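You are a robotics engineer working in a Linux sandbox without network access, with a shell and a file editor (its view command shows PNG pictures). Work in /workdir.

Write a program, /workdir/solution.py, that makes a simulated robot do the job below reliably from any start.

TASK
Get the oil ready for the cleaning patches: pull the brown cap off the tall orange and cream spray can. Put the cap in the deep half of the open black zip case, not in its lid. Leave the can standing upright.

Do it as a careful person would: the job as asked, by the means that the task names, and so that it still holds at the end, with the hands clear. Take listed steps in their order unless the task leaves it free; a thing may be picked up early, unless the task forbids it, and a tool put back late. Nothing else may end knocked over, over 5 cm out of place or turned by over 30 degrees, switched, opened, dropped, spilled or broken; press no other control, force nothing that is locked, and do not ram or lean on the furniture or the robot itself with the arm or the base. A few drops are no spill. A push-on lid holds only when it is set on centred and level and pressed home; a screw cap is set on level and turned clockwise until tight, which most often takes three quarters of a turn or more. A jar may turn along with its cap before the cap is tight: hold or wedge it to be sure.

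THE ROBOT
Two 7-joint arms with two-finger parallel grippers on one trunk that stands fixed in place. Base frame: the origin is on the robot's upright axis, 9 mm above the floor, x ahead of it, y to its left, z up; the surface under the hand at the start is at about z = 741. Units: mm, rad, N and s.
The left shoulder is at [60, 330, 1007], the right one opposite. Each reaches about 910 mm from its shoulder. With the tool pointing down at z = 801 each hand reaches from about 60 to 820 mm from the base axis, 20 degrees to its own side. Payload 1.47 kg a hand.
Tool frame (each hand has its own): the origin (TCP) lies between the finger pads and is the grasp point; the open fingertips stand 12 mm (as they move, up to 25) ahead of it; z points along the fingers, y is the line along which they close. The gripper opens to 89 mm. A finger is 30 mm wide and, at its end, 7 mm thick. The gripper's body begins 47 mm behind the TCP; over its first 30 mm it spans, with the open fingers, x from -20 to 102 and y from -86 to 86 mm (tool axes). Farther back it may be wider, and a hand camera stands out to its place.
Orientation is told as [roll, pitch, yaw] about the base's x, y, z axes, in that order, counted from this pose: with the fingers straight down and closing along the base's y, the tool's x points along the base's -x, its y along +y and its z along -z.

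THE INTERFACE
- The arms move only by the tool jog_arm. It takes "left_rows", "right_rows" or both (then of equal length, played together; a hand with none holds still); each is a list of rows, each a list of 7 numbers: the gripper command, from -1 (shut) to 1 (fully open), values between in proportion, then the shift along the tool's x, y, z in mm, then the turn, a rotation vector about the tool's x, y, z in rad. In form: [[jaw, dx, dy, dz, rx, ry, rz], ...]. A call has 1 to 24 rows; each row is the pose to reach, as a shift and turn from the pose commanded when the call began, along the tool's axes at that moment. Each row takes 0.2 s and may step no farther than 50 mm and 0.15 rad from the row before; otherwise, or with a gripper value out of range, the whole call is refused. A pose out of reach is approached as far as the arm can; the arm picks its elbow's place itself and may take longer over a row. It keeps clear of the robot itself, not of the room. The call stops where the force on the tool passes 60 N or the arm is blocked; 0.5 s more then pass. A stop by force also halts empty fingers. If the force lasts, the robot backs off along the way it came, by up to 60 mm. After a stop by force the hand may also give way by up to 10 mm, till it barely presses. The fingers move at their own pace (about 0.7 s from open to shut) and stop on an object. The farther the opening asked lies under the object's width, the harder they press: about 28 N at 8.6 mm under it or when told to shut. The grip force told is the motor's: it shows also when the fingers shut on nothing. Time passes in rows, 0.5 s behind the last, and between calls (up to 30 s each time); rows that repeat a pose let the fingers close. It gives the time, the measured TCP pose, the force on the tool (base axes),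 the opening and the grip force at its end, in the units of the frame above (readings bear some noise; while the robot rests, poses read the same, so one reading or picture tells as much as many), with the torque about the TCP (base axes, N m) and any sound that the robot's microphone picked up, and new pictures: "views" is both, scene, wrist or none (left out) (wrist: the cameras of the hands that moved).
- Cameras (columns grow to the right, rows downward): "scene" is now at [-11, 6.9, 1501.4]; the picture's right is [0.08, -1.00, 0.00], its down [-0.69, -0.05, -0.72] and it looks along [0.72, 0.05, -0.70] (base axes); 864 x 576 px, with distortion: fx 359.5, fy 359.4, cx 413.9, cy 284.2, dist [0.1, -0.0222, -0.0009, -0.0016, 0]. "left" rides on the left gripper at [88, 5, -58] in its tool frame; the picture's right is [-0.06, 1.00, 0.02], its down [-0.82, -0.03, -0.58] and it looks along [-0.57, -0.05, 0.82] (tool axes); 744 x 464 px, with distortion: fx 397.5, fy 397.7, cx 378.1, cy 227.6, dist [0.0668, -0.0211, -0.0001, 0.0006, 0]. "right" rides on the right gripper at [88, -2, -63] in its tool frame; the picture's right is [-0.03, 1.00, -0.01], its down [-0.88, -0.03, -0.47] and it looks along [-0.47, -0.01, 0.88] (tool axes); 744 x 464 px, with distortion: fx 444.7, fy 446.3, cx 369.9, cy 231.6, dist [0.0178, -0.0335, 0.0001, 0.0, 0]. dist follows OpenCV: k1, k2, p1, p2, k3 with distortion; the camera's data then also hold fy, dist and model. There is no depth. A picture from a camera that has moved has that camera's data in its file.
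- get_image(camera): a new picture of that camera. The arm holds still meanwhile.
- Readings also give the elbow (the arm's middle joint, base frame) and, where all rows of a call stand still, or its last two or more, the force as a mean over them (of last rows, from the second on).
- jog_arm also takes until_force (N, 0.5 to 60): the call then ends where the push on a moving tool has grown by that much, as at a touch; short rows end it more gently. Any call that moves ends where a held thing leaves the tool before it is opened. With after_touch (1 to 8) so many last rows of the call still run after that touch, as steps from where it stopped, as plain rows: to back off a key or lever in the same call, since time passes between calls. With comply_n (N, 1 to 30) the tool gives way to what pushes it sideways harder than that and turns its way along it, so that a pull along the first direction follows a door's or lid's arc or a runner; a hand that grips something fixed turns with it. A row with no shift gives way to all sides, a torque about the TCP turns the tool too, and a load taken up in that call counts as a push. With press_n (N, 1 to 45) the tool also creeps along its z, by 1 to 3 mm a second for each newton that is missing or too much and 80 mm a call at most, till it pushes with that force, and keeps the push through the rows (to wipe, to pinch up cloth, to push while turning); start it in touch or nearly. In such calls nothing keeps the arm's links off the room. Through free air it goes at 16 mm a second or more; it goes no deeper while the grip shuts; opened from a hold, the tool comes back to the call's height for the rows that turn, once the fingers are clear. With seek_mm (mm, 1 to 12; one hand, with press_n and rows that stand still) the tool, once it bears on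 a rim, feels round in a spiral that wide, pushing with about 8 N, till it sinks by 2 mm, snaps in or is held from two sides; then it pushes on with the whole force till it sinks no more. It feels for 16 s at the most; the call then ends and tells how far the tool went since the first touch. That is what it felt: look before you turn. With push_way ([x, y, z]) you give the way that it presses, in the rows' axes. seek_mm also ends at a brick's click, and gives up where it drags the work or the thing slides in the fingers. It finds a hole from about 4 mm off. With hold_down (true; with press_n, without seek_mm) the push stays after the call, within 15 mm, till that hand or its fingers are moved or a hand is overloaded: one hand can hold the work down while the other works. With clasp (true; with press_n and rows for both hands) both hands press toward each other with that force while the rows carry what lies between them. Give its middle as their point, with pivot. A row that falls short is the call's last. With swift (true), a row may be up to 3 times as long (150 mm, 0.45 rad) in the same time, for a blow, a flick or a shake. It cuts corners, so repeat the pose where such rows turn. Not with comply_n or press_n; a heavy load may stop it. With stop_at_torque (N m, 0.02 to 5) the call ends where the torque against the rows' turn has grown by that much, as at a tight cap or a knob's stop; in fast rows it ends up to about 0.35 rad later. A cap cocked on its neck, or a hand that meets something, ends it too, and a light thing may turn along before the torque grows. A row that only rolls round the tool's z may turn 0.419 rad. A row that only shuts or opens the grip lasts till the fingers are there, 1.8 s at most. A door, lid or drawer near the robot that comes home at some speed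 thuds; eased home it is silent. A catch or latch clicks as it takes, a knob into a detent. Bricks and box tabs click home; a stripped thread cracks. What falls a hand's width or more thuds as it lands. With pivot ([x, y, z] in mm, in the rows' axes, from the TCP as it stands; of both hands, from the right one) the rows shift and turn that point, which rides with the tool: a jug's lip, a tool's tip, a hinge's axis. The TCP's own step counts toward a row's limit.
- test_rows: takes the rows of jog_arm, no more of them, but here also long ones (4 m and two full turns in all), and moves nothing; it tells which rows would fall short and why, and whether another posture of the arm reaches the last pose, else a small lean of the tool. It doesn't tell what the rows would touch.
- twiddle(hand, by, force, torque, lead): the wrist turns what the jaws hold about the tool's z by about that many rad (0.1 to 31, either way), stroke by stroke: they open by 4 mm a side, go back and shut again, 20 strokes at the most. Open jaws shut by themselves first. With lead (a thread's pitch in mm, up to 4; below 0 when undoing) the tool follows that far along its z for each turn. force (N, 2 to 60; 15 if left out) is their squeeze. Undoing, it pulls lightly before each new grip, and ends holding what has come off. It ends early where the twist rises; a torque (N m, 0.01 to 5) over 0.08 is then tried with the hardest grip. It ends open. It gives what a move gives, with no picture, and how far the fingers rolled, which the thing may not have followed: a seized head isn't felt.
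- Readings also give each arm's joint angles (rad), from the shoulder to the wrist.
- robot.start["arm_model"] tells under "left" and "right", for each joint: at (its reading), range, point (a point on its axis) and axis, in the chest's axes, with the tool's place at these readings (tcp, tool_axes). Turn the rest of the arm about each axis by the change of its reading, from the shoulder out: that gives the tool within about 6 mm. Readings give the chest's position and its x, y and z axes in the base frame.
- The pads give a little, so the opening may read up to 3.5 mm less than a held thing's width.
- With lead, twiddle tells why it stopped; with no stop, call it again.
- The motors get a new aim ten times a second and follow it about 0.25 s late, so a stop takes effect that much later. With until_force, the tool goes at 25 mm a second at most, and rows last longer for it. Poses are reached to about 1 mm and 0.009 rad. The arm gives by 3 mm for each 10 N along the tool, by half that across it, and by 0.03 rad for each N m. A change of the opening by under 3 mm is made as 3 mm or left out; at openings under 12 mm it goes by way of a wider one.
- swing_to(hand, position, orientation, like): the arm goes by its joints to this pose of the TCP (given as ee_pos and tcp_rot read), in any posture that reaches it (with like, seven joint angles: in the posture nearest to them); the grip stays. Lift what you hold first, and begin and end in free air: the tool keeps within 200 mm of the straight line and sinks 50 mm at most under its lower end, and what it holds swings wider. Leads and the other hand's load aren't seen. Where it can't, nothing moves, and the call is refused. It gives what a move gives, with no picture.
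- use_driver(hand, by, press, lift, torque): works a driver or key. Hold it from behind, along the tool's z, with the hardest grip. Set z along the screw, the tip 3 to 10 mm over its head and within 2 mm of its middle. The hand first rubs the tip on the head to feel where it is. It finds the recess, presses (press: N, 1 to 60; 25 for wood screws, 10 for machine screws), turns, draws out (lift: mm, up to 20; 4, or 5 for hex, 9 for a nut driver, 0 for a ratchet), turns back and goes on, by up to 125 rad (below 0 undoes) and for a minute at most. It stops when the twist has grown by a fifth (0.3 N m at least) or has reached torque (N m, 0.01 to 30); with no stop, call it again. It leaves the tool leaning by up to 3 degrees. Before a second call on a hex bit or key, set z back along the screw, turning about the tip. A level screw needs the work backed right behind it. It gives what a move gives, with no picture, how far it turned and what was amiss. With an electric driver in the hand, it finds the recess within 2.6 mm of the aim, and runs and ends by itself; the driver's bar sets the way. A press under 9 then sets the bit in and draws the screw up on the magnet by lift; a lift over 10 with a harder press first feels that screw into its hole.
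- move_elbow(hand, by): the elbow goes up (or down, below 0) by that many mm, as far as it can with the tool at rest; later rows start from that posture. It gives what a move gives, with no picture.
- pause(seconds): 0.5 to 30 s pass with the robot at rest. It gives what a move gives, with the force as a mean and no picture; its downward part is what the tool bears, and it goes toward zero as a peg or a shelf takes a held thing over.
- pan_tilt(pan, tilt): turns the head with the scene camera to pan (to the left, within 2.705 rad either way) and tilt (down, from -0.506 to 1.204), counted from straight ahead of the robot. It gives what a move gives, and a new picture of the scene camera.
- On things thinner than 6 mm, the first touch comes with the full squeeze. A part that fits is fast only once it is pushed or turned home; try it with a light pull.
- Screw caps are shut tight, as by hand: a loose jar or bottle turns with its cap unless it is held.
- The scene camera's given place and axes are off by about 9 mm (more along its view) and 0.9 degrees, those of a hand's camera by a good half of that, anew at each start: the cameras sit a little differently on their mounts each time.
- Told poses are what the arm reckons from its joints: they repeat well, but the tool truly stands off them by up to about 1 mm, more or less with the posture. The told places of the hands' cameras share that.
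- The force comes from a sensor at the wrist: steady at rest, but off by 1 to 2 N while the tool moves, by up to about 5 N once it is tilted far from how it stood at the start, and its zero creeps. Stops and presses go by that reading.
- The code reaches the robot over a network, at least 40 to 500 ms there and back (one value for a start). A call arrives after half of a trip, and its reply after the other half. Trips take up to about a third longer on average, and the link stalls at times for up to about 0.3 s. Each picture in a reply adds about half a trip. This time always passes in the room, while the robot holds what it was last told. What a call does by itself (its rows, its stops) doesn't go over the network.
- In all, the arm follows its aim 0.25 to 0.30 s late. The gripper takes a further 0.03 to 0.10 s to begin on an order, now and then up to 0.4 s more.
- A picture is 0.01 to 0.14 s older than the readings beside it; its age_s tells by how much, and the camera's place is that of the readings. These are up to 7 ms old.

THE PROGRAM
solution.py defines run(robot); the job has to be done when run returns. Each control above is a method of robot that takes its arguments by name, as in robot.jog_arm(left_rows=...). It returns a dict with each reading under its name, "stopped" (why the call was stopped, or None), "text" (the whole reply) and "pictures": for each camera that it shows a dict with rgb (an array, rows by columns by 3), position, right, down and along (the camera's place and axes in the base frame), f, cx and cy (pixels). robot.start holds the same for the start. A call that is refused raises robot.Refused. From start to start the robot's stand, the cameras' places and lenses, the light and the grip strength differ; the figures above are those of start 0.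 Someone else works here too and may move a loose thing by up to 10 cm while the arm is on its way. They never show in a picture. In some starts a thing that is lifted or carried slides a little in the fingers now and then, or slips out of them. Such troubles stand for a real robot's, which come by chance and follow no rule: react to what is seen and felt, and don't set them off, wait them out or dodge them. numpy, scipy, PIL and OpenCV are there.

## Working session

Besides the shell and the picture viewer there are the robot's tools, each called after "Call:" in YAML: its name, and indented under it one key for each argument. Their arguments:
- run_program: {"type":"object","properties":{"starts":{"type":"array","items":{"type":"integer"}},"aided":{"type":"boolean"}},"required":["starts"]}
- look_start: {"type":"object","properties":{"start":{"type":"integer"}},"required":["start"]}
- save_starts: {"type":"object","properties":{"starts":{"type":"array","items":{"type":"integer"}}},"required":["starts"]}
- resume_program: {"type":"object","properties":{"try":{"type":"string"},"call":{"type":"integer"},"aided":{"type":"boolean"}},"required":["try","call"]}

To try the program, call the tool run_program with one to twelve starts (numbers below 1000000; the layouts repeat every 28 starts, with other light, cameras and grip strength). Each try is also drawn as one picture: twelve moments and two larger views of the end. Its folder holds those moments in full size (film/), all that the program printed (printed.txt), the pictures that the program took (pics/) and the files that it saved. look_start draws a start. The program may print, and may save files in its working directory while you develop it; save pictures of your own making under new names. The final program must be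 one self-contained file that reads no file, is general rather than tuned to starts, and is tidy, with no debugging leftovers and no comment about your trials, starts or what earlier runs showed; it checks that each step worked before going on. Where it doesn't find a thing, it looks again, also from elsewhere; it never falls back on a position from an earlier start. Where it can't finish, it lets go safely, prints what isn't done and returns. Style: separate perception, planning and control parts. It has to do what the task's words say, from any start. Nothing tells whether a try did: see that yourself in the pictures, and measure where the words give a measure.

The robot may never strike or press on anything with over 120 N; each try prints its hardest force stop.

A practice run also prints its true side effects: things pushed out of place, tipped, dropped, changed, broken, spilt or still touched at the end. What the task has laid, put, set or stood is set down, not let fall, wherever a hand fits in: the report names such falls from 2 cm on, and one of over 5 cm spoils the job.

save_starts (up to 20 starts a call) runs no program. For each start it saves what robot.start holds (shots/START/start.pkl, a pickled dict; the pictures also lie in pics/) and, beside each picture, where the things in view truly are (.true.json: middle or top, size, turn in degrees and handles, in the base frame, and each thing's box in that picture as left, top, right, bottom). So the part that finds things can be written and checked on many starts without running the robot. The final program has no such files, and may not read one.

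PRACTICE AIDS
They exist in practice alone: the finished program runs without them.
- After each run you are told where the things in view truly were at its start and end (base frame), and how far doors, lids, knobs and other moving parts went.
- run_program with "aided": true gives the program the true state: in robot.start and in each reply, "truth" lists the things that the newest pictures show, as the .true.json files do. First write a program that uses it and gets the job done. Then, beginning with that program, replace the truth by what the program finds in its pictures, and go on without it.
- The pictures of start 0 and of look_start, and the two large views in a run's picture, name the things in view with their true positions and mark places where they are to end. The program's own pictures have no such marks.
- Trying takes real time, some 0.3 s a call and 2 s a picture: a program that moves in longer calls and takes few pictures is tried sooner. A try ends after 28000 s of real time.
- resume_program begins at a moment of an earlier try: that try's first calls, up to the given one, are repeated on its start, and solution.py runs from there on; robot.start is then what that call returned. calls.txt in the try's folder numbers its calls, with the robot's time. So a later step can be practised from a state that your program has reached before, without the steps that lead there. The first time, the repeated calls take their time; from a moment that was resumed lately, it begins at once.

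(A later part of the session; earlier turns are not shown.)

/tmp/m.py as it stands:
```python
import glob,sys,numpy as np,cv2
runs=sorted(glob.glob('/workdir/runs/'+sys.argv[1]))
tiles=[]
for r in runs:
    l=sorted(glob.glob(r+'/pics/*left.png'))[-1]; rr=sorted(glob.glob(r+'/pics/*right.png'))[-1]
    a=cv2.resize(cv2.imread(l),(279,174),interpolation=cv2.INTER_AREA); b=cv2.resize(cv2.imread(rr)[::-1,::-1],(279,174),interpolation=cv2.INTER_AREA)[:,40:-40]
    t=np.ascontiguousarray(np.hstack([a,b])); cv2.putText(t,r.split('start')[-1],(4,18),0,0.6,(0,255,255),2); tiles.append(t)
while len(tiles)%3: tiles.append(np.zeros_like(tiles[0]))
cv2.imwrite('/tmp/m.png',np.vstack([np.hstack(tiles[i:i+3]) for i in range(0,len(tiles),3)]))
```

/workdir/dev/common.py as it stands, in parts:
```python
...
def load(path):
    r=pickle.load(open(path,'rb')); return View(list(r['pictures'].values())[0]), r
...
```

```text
truly, at the start (base frame, mm): gun oil can middle [922.0, -213.0, 837.0], turned -100.0 degrees; cleaning kit case top [385.0, 242.0, 767.0], turned -90.0 degrees; kit case lid middle [387.0, 84.0, 783.0], turned to 189.6 degrees (shut 0.0, open 200.0); patch tin lid middle [363.0, 225.0, 790.0], turned -92.0 degrees; lid middle [425.0, 209.0, 780.0], turned 178.0 degrees; patch tin middle [363.0, 225.0, 779.0], turned -92.0 degrees; cleaning kit case middle [385.0, 237.0, 787.0], turned -90.0 degrees; small oil bottle middle [425.0, 245.0, 780.0], turned 178.0 degrees; muzzle guide middle [371.0, 284.0, 779.0], turned -82.0 degrees; kit case zip middle [339.0, 325.0, 802.0], slid to -0.0 (shut 0.0, open 92.0); rifle trigger middle [566.0, 223.0, 797.0], turned to -0.0 degrees (shut 0.0, open 10.0); air rifle middle [545.0, 302.0, 801.0], turned -61.0 degrees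; safety catch middle [636.0, 213.0, 828.0], slid to -4.0 (shut -4.0, open 4.0); instruction card middle [487.0, 340.0, 794.0], its own corners [[433.0, 392.0, 764.0], [486.0, 265.0, 764.0], [540.0, 287.0, 824.0], [488.0, 415.0, 823.0]], 79% lying open; gun cleaning mat middle [595.0, 198.0, 760.0], its own corners [[292.0, 695.0, 746.0], [627.0, -385.0, 761.0], [989.0, -253.0, 761.0], [565.0, 670.0, 743.0]], 100% lying open; scope zoom ring middle [673.0, 266.0, 847.0], turned to 0.0 degrees (shut 0.0, open 90.0)
truly, at the end (base frame, mm): gun oil can middle [922.0, -213.0, 837.0], turned -100.0 degrees; cleaning kit case top [386.0, 241.0, 767.0], turned -90.0 degrees; pull-through cable middle [536.0, 428.0, 838.0]; scope objective lens middle [551.0, 482.0, 830.0], turned to 48.0 degrees (shut 0.0, open 96.0); kit case zip middle [341.0, 325.0, 802.0], slid to 0.0 (shut 0.0, open 92.0); instruction card middle [487.0, 340.0, 794.0], its own corners [[433.0, 392.0, 764.0], [486.0, 265.0, 764.0], [540.0, 287.0, 824.0], [488.0, 415.0, 823.0]], 79% lying open; gun oil can cap middle [363.0, 230.0, 818.0], turned -107.0 degrees; muzzle guide middle [373.0, 283.0, 780.0], turned -82.0 degrees; cleaning patch middle [530.0, -452.0, 760.0], its own corners [[517.0, -418.0, 761.0], [524.0, -489.0, 759.0], [542.0, -487.0, 759.0], [535.0, -416.0, 760.0]], 100% lying open; elevation dial middle [662.0, 347.0, 854.0], turned to -0.0 degrees (shut -90.0, open 90.0); small oil bottle middle [427.0, 245.0, 781.0], turned 179.0 degrees; cleaning patch middle [561.0, -457.0, 760.0], its own corners [[556.0, -421.0, 760.0], [548.0, -491.0, 759.0], [566.0, -494.0, 759.0], [574.0, -423.0, 761.0]], 100% lying open; cleaning kit case middle [386.0, 237.0, 787.0], turned -90.0 degrees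; patch tin lid middle [364.0, 224.0, 790.0], turned -92.0 degrees; cleaning patch middle [593.0, -462.0, 760.0], its own corners [[578.0, -428.0, 759.0], [590.0, -498.0, 760.0], [608.0, -495.0, 761.0], [596.0, -425.0, 759.0]], 100% lying open; patch tin middle [364.0, 224.0, 779.0], turned -92.0 degrees
truly, parts that move: kit case lid turns from 0 (shut) to 200 (open) degrees: 189.6 at the start, 189.4 to 189.6 on the way, 189.6 at the end; kit case zip slides from 0 (shut) to 92 (open) mm: -0 at the start, -0 to -0 on the way, 0 at the end; rifle trigger turns from 0 (shut) to 10 (open) degrees: -0 at the start, -0 to -0 on the way, -0 at the end; safety catch slides from -4 (shut) to 4 (open) mm: -4 at the start, -4 to -4 on the way, -4 at the end; scope zoom ring turns from 0 (shut) to 90 (open) degrees: 0 at the start, 0 to 0 on the way, 0 at the end; scope objective lens turns from 0 (shut) to 96 (open) degrees: 48 at the start, 48 to 48 on the way, 48 at the end; elevation dial turns from -90 (shut) to 90 (open) degrees: -0 at the start, -0 to -0 on the way, -0 at the end; windage dial turns from -90 (shut) to 90 (open) degrees: 0 at the start, 0 to 0 on the way, 0 at the end
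Done: the cap is in the deep half of the case and the can stands upright in its place.

start 16: the program ran to its end; ended at 146 s after 108 calls; force stops 0; side effects: none; picture: runs/019_start16/film.png
truly, at the start (base frame, mm): gun oil can middle [889.0, -241.0, 838.0], turned -98.0 degrees; cleaning kit case top [333.0, 190.0, 768.0], turned -88.0 degrees; safety catch middle [584.0, 172.0, 828.0], slid to -4.0 (shut -4.0, open 4.0); air rifle middle [490.0, 257.0, 802.0], turned -58.0 degrees; rifle trigger middle [515.0, 179.0, 797.0], turned to -0.0 degrees (shut 0.0, open 10.0); eyepiece ring middle [658.0, 163.0, 852.0], turned to 0.0 degrees (shut -90.0, open 90.0); scope zoom ring middle [619.0, 227.0, 847.0], turned to 0.0 degrees (shut 0.0, open 90.0); gun cleaning mat middle [544.0, 155.0, 760.0], its own corners [[221.0, 640.0, 746.0], [601.0, -426.0, 762.0], [957.0, -278.0, 762.0], [495.0, 626.0, 743.0]], 100% lying open; lid middle [374.0, 159.0, 781.0], turned -179.0 degrees; elevation dial middle [605.0, 307.0, 855.0], turned to -0.0 degrees (shut -90.0, open 90.0); small oil bottle middle [373.0, 196.0, 781.0], turned -179.0 degrees; kit case lid middle [341.0, 33.0, 784.0], turned to 189.6 degrees (shut 0.0, open 200.0); windage dial middle [592.0, 295.0, 812.0], turned to 0.0 degrees (shut -90.0, open 90.0); patch tin lid middle [311.0, 172.0, 791.0], turned -90.0 degrees; instruction card middle [431.0, 292.0, 794.0], its own corners [[375.0, 343.0, 765.0], [432.0, 217.0, 764.0], [486.0, 242.0, 824.0], [429.0, 367.0, 824.0]], 79% lying open; cleaning kit case middle [333.0, 186.0, 788.0], turned -88.0 degrees
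truly, at the end (base frame, mm): gun oil can middle [892.0, -241.0, 838.0], turned -93.0 degrees; cleaning kit case top [333.0, 190.0, 768.0], turned -88.0 degrees; pull-through cable middle [475.0, 383.0, 838.0]; scope objective lens middle [488.0, 438.0, 831.0], turned to 48.0 degrees (shut 0.0, open 96.0); instruction card middle [431.0, 292.0, 794.0], its own corners [[375.0, 343.0, 765.0], [432.0, 217.0, 764.0], [486.0, 242.0, 824.0], [429.0, 367.0, 824.0]], 79% lying open; elevation dial middle [605.0, 307.0, 855.0], turned to -0.0 degrees (shut -90.0, open 90.0); cleaning patch middle [506.0, -497.0, 761.0], its own corners [[493.0, -463.0, 762.0], [502.0, -534.0, 760.0], [520.0, -531.0, 760.0], [511.0, -461.0, 761.0]], 100% lying open; kit case zip middle [283.0, 272.0, 803.0], slid to -0.0 (shut 0.0, open 92.0); cleaning patch middle [538.0, -500.0, 761.0], its own corners [[532.0, -464.0, 761.0], [527.0, -535.0, 760.0], [545.0, -537.0, 760.0], [550.0, -466.0, 762.0]], 100% lying open; stock wax tin lid middle [509.0, -592.0, 783.0], turned -137.0 degrees; windage dial middle [592.0, 295.0, 812.0], turned to 0.0 degrees (shut -90.0, open 90.0); stock wax tin middle [509.0, -592.0, 772.0], turned -137.0 degrees; cleaning patch middle [570.0, -504.0, 761.0], its own corners [[554.0, -471.0, 760.0], [568.0, -540.0, 761.0], [586.0, -537.0, 762.0], [571.0, -467.0, 760.0]], 100% lying open; muzzle guide middle [317.0, 232.0, 781.0], turned -80.0 degrees; gun oil can cap middle [312.0, 178.0, 818.0], turned -102.0 degrees; small oil bottle middle [373.0, 196.0, 782.0], turned -178.0 degrees
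truly, parts that move: safety catch slides from -4 (shut) to 4 (open) mm: -4 at the start, -4 to -4 on the way, -4 at the end; rifle trigger turns from 0 (shut) to 10 (open) degrees: -0 at the start, -0 to -0 on the way, -0 at the end; eyepiece ring turns from -90 (shut) to 90 (open) degrees: 0 at the start, 0 to 0 on the way, 0 at the end; scope zoom ring turns from 0 (shut) to 90 (open) degrees: 0 at the start, 0 to 0 on the way, 0 at the end; elevation dial turns from -90 (shut) to 90 (open) degrees: -0 at the start, -0 to -0 on the way, -0 at the end; kit case lid turns from 0 (shut) to 200 (open) degrees: 189.6 at the start, 189.5 to 189.6 on the way, 189.6 at the end; windage dial turns from -90 (shut) to 90 (open) degrees: 0 at the start, 0 to 0 on the way, 0 at the end; scope objective lens turns from 0 (shut) to 96 (open) degrees: 48 at the start, 48 to 48 on the way, 48 at the end
The can has slipped by 39 mm in the fingers; gripping it anew.
Done: the cap is in the deep half of the case and the can stands upright in its place.

start 17: the program ran to its end; ended at 207 s after 125 calls; force stops 0; side effects: none; picture: runs/019_start17/film.png
truly, at the start (base frame, mm): gun oil can middle [937.0, -219.0, 818.0], turned -94.0 degrees; cleaning kit case top [355.0, 176.0, 748.0], turned -84.0 degrees; rifle trigger middle [537.0, 177.0, 778.0], turned to -0.0 degrees (shut 0.0, open 10.0); lid middle [399.0, 148.0, 761.0], turned -176.0 degrees; air rifle middle [508.0, 253.0, 782.0], turned -55.0 degrees; safety catch middle [608.0, 174.0, 809.0], slid to -4.0 (shut -4.0, open 4.0); patch tin lid middle [335.0, 157.0, 771.0], turned -86.0 degrees; small oil bottle middle [395.0, 184.0, 762.0], turned -176.0 degrees; kit case lid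 middle [374.0, 20.0, 765.0], turned to 189.6 degrees (shut 0.0, open 200.0); cleaning kit case middle [356.0, 172.0, 768.0], turned -84.0 degrees; patch tin middle [335.0, 157.0, 760.0], turned -86.0 degrees; scope zoom ring middle [639.0, 231.0, 828.0], turned to 0.0 degrees (shut 0.0, open 90.0); eyepiece ring middle [682.0, 169.0, 832.0], turned to -0.0 degrees (shut -90.0, open 90.0); instruction card middle [446.0, 284.0, 775.0], its own corners [[388.0, 331.0, 745.0], [453.0, 210.0, 745.0], [505.0, 237.0, 805.0], [440.0, 359.0, 805.0]], 79% lying open; muzzle guide middle [337.0, 217.0, 760.0], turned -76.0 degrees; gun cleaning mat middle [568.0, 155.0, 741.0], its own corners [[215.0, 618.0, 727.0], [662.0, -422.0, 742.0], [1007.0, -252.0, 742.0], [489.0, 621.0, 724.0]], 100% lying open
truly, at the end (base frame, mm): gun oil can middle [944.0, -216.0, 818.0], turned -92.0 degrees; cleaning kit case top [355.0, 176.0, 748.0], turned -84.0 degrees; pull-through cable middle [485.0, 378.0, 819.0]; scope objective lens middle [495.0, 433.0, 811.0], turned to 48.0 degrees (shut 0.0, open 96.0); instruction card middle [446.0, 284.0, 775.0], its own corners [[388.0, 331.0, 745.0], [453.0, 210.0, 745.0], [505.0, 237.0, 805.0], [440.0, 359.0, 805.0]], 79% lying open; elevation dial middle [620.0, 310.0, 836.0], turned to -0.0 degrees (shut -90.0, open 90.0); kit case zip middle [300.0, 254.0, 783.0], slid to 0.0 (shut 0.0, open 92.0); cleaning patch middle [572.0, -499.0, 741.0], its own corners [[556.0, -466.0, 742.0], [570.0, -535.0, 741.0], [588.0, -532.0, 741.0], [574.0, -462.0, 741.0]], 100% lying open; muzzle guide middle [336.0, 217.0, 761.0], turned -76.0 degrees; gun oil can cap middle [338.0, 160.0, 799.0], turned -102.0 degrees; pull-through grip middle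 [289.0, 658.0, 716.0], turned -144.0 degrees; cleaning patch middle [604.0, -500.0, 741.0], its own corners [[595.0, -464.0, 741.0], [594.0, -536.0, 741.0], [612.0, -536.0, 741.0], [613.0, -465.0, 742.0]], 100% lying open; small oil bottle middle [395.0, 184.0, 762.0], turned 171.0 degrees; scope zoom ring middle [639.0, 231.0, 828.0], turned to 0.0 degrees (shut 0.0, open 90.0); air rifle middle [508.0, 253.0, 782.0], turned -55.0 degrees; cleaning kit case middle [355.0, 172.0, 768.0], turned -84.0 degrees
truly, parts that move: rifle trigger turns from 0 (shut) to 10 (open) degrees: -0 at the start, -0 to -0 on the way, -0 at the end; safety catch slides from -4 (shut) to 4 (open) mm: -4 at the start, -4 to -4 on the way, -4 at the end; kit case lid turns from 0 (shut) to 200 (open) degrees: 189.6 at the start, 189.6 to 189.6 on the way, 189.6 at the end; scope zoom ring turns from 0 (shut) to 90 (open) degrees: 0 at the start, 0 to 0 on the way, 0 at the end; eyepiece ring turns from -90 (shut) to 90 (open) degrees: -0 at the start, -0 to -0 on the way, -0 at the end; scope objective lens turns from 0 (shut) to 96 (open) degrees: 48 at the start, 48 to 48 on the way, 48 at the end; elevation dial turns from -90 (shut) to 90 (open) degrees: -0 at the start, -0 to -0 on the way, -0 at the end; kit case zip slides from 0 (shut) to 92 (open) mm: -0 at the start, -0 to -0 on the way, 0 at the end
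The can has slipped by 15 mm in the fingers; gripping it anew.
Done: the cap is in the deep half of the case and the can stands upright in its place.

start 18: the program ran to its end; ended at 142 s after 99 calls; force stops 0; side effects: none; picture: runs/019_start18/film.png
truly, at the start (base frame, mm): gun oil can middle [926.0, -229.0, 822.0], turned -101.0 degrees; cleaning kit case top [394.0, 231.0, 752.0], turned -91.0 degrees; patch tin lid middle [371.0, 215.0, 775.0], turned -93.0 degrees; kit case lid middle [394.0, 74.0, 768.0], turned to 189.6 degrees (shut 0.0, open 200.0); lid middle [434.0, 198.0, 765.0], turned 178.0 degrees; patch tin middle [371.0, 215.0, 764.0], turned -93.0 degrees; cleaning kit case middle [393.0, 227.0, 772.0], turned -91.0 degrees; small oil bottle middle [434.0, 235.0, 765.0], turned 178.0 degrees; kit case zip middle [349.0, 315.0, 787.0], slid to -0.0 (shut 0.0, open 92.0); muzzle guide middle [380.0, 274.0, 764.0], turned -83.0 degrees; cleaning patch middle [530.0, -464.0, 745.0], its own corners [[518.0, -430.0, 746.0], [524.0, -500.0, 744.0], [542.0, -499.0, 744.0], [536.0, -428.0, 745.0]], 100% lying open; rifle trigger middle [575.0, 210.0, 782.0], turned to -0.0 degrees (shut 0.0, open 10.0); air rifle middle [554.0, 290.0, 786.0], turned -61.0 degrees; instruction card middle [497.0, 328.0, 779.0], its own corners [[444.0, 382.0, 749.0], [495.0, 253.0, 749.0], [550.0, 275.0, 809.0], [499.0, 403.0, 808.0]], 79% lying open; cleaning patch middle [562.0, -469.0, 745.0], its own corners [[557.0, -433.0, 745.0], [548.0, -503.0, 744.0], [566.0, -506.0, 744.0], [575.0, -435.0, 746.0]], 100% lying open; safety catch middle [644.0, 200.0, 813.0], slid to -4.0 (shut -4.0, open 4.0)
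truly, at the end (base frame, mm): gun oil can middle [926.0, -230.0, 822.0], turned -101.0 degrees; cleaning kit case top [394.0, 232.0, 752.0], turned -91.0 degrees; pull-through cable middle [546.0, 416.0, 823.0]; scope objective lens middle [563.0, 470.0, 815.0], turned to 48.0 degrees (shut 0.0, open 96.0); kit case zip middle [349.0, 315.0, 787.0], slid to 0.0 (shut 0.0, open 92.0); instruction card middle [497.0, 328.0, 779.0], its own corners [[444.0, 382.0, 749.0], [495.0, 253.0, 749.0], [550.0, 275.0, 809.0], [499.0, 403.0, 808.0]], 79% lying open; gun oil can cap middle [374.0, 221.0, 803.0], turned -108.0 degrees; muzzle guide middle [380.0, 274.0, 765.0], turned -83.0 degrees; cleaning patch middle [530.0, -464.0, 745.0], its own corners [[518.0, -430.0, 746.0], [524.0, -500.0, 744.0], [542.0, -499.0, 744.0], [536.0, -428.0, 745.0]], 100% lying open; elevation dial middle [672.0, 333.0, 839.0], turned to -0.0 degrees (shut -90.0, open 90.0); cleaning patch middle [562.0, -469.0, 745.0], its own corners [[557.0, -433.0, 745.0], [548.0, -503.0, 744.0], [566.0, -506.0, 744.0], [575.0, -435.0, 746.0]], 100% lying open; small oil bottle middle [434.0, 235.0, 766.0], turned 179.0 degrees; cleaning kit case middle [394.0, 227.0, 772.0], turned -91.0 degrees; patch tin lid middle [372.0, 215.0, 775.0], turned -93.0 degrees; stock wax tin lid middle [529.0, -608.0, 767.0], turned -106.0 degrees; cleaning patch middle [593.0, -474.0, 745.0], its own corners [[579.0, -441.0, 744.0], [590.0, -511.0, 745.0], [607.0, -508.0, 746.0], [597.0, -438.0, 744.0]], 100% lying open
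truly, parts that move: kit case lid turns from 0 (shut) to 200 (open) degrees: 189.6 at the start, 189.6 to 189.6 on the way, 189.6 at the end; kit case zip slides from 0 (shut) to 92 (open) mm: -0 at the start, -0 to -0 on the way, 0 at the end; rifle trigger turns from 0 (shut) to 10 (open) degrees: -0 at the start, -0 to -0 on the way, -0 at the end; safety catch slides from -4 (shut) to 4 (open) mm: -4 at the start, -4 to -4 on the way, -4 at the end; scope objective lens turns from 0 (shut) to 96 (open) degrees: 48 at the start, 48 to 48 on the way, 48 at the end; windage dial turns from -90 (shut) to 90 (open) degrees: 0 at the start, 0 to 0 on the way, 0 at the end; elevation dial turns from -90 (shut) to 90 (open) degrees: -0 at the start, -0 to -0 on the way, -0 at the end; scope zoom ring turns from 0 (shut) to 90 (open) degrees: 0 at the start, 0 to 0 on the way, 0 at the end
Done: the cap is in the deep half of the case and the can stands upright in its place.
```

```bash
cd /workdir; python /tmp/m.py '019_*'; python - <<'E'
import glob,pickle,numpy as np
n=0;worst=0
for run in sorted(glob.glob('runs/01[0-7]_*')+glob.glob('runs/008_*')):
    seq=[]
    for f in sorted(glob.glob(run+'/p*.pkl')):
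        r=pickle.load(open(f,'rb'))
        for t in r.get('truth') or []:
            if t['name']=='small oil bottle' and 'yaw' in t:
                d=min([np.linalg.norm(np.subtract(r[h+'_ee_pos'],t['centre'])) for h in ('left','right') if h+'_ee_pos' in r] or [np.nan])
                seq.append((f[-7:-4],r.get('time_s'),t['yaw'],t.get('tilt'),t['size'],d))
    if len(seq)<2: continue
    n+=1
    dy=[abs((s[2]-seq[0][2]+180)%360-180) for s in seq]; worst=max(worst,max(dy))
    if max(dy)>6:
        print(run[5:],[(s[0],s[1],s[2],s[3]) for i,s in enumerate(seq) if i==0 or abs(dy[i]-dy[i-1])>4][:4], 'stow at call', [l.split()[0] for l in open(run+'/log.txt').read().split('== stow_cap\n')[1:2]])
print(n,'runs, worst',worst)
E
md5sum solution.py runs/019_start18/solution.py runs/018_start113/solution.py; grep -l slipped runs/01[89]_*/printed.txt | wc -l; grep -h slipped runs/01[89]_*/printed.txt | awk '{print $6}' | sort -n | xargs; grep -l -E "Trouble|Not done" runs/01[89]_*/printed.txt | wc -l
```

```text
008_start32 [('000', 0.0, -180.0, 90), ('035', None, 166.0, 94)] stow at call ['28']
48 runs, worst 14.0
2c92a93efd6b8c78d78c9de82cd4a021  solution.py
2c92a93efd6b8c78d78c9de82cd4a021  runs/019_start18/solution.py
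2c92a93efd6b8c78d78c9de82cd4a021  runs/018_start113/solution.py
8
15 15 15 15 18 25 28 31 32 39 41
0
```

View /tmp/m.png

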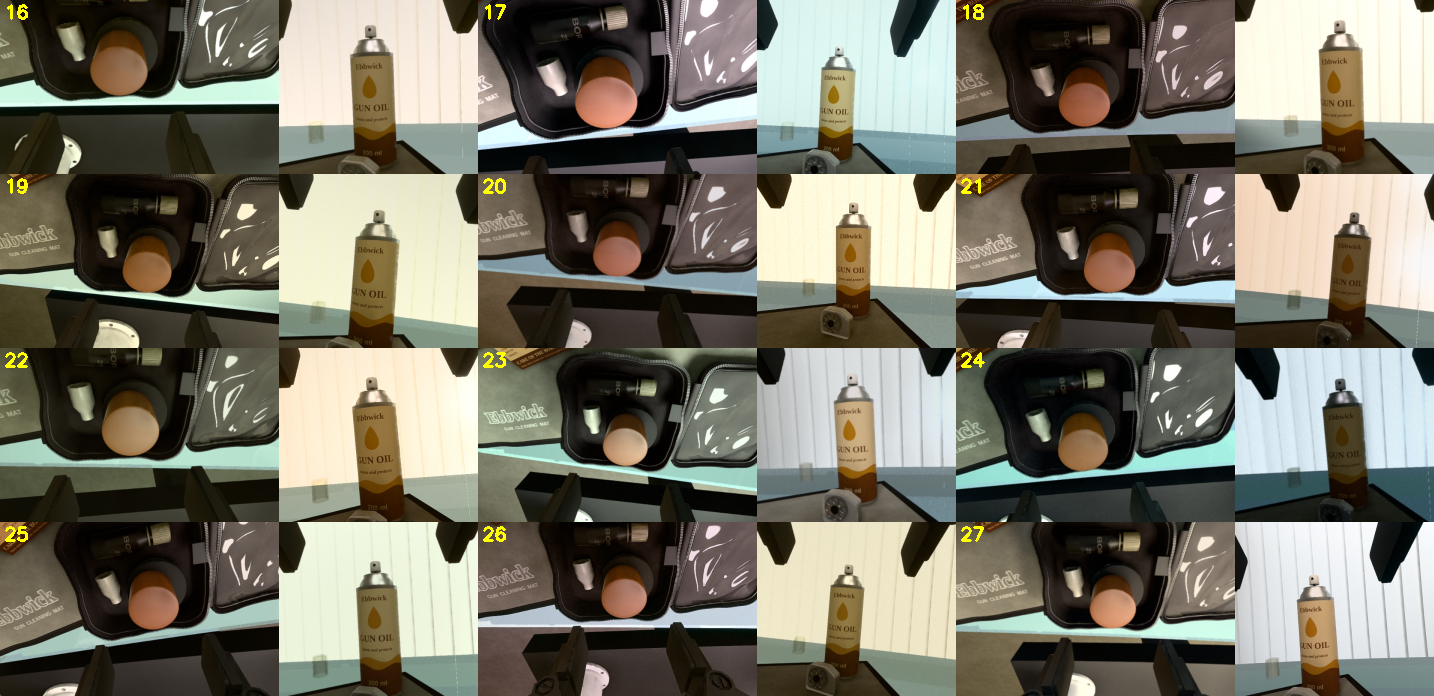

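View /workdir/runs/019_start17/film.png

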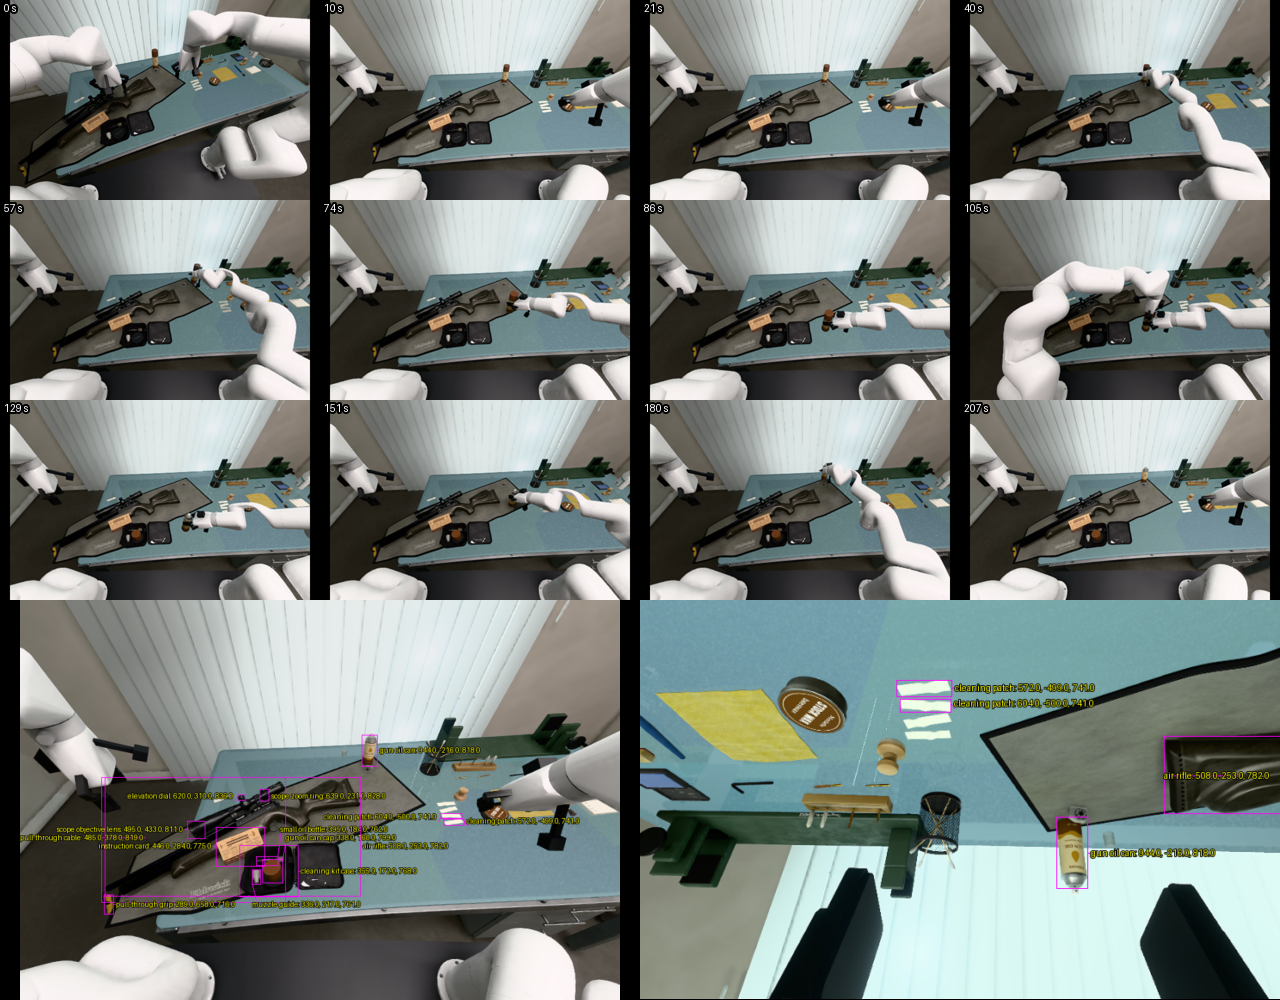

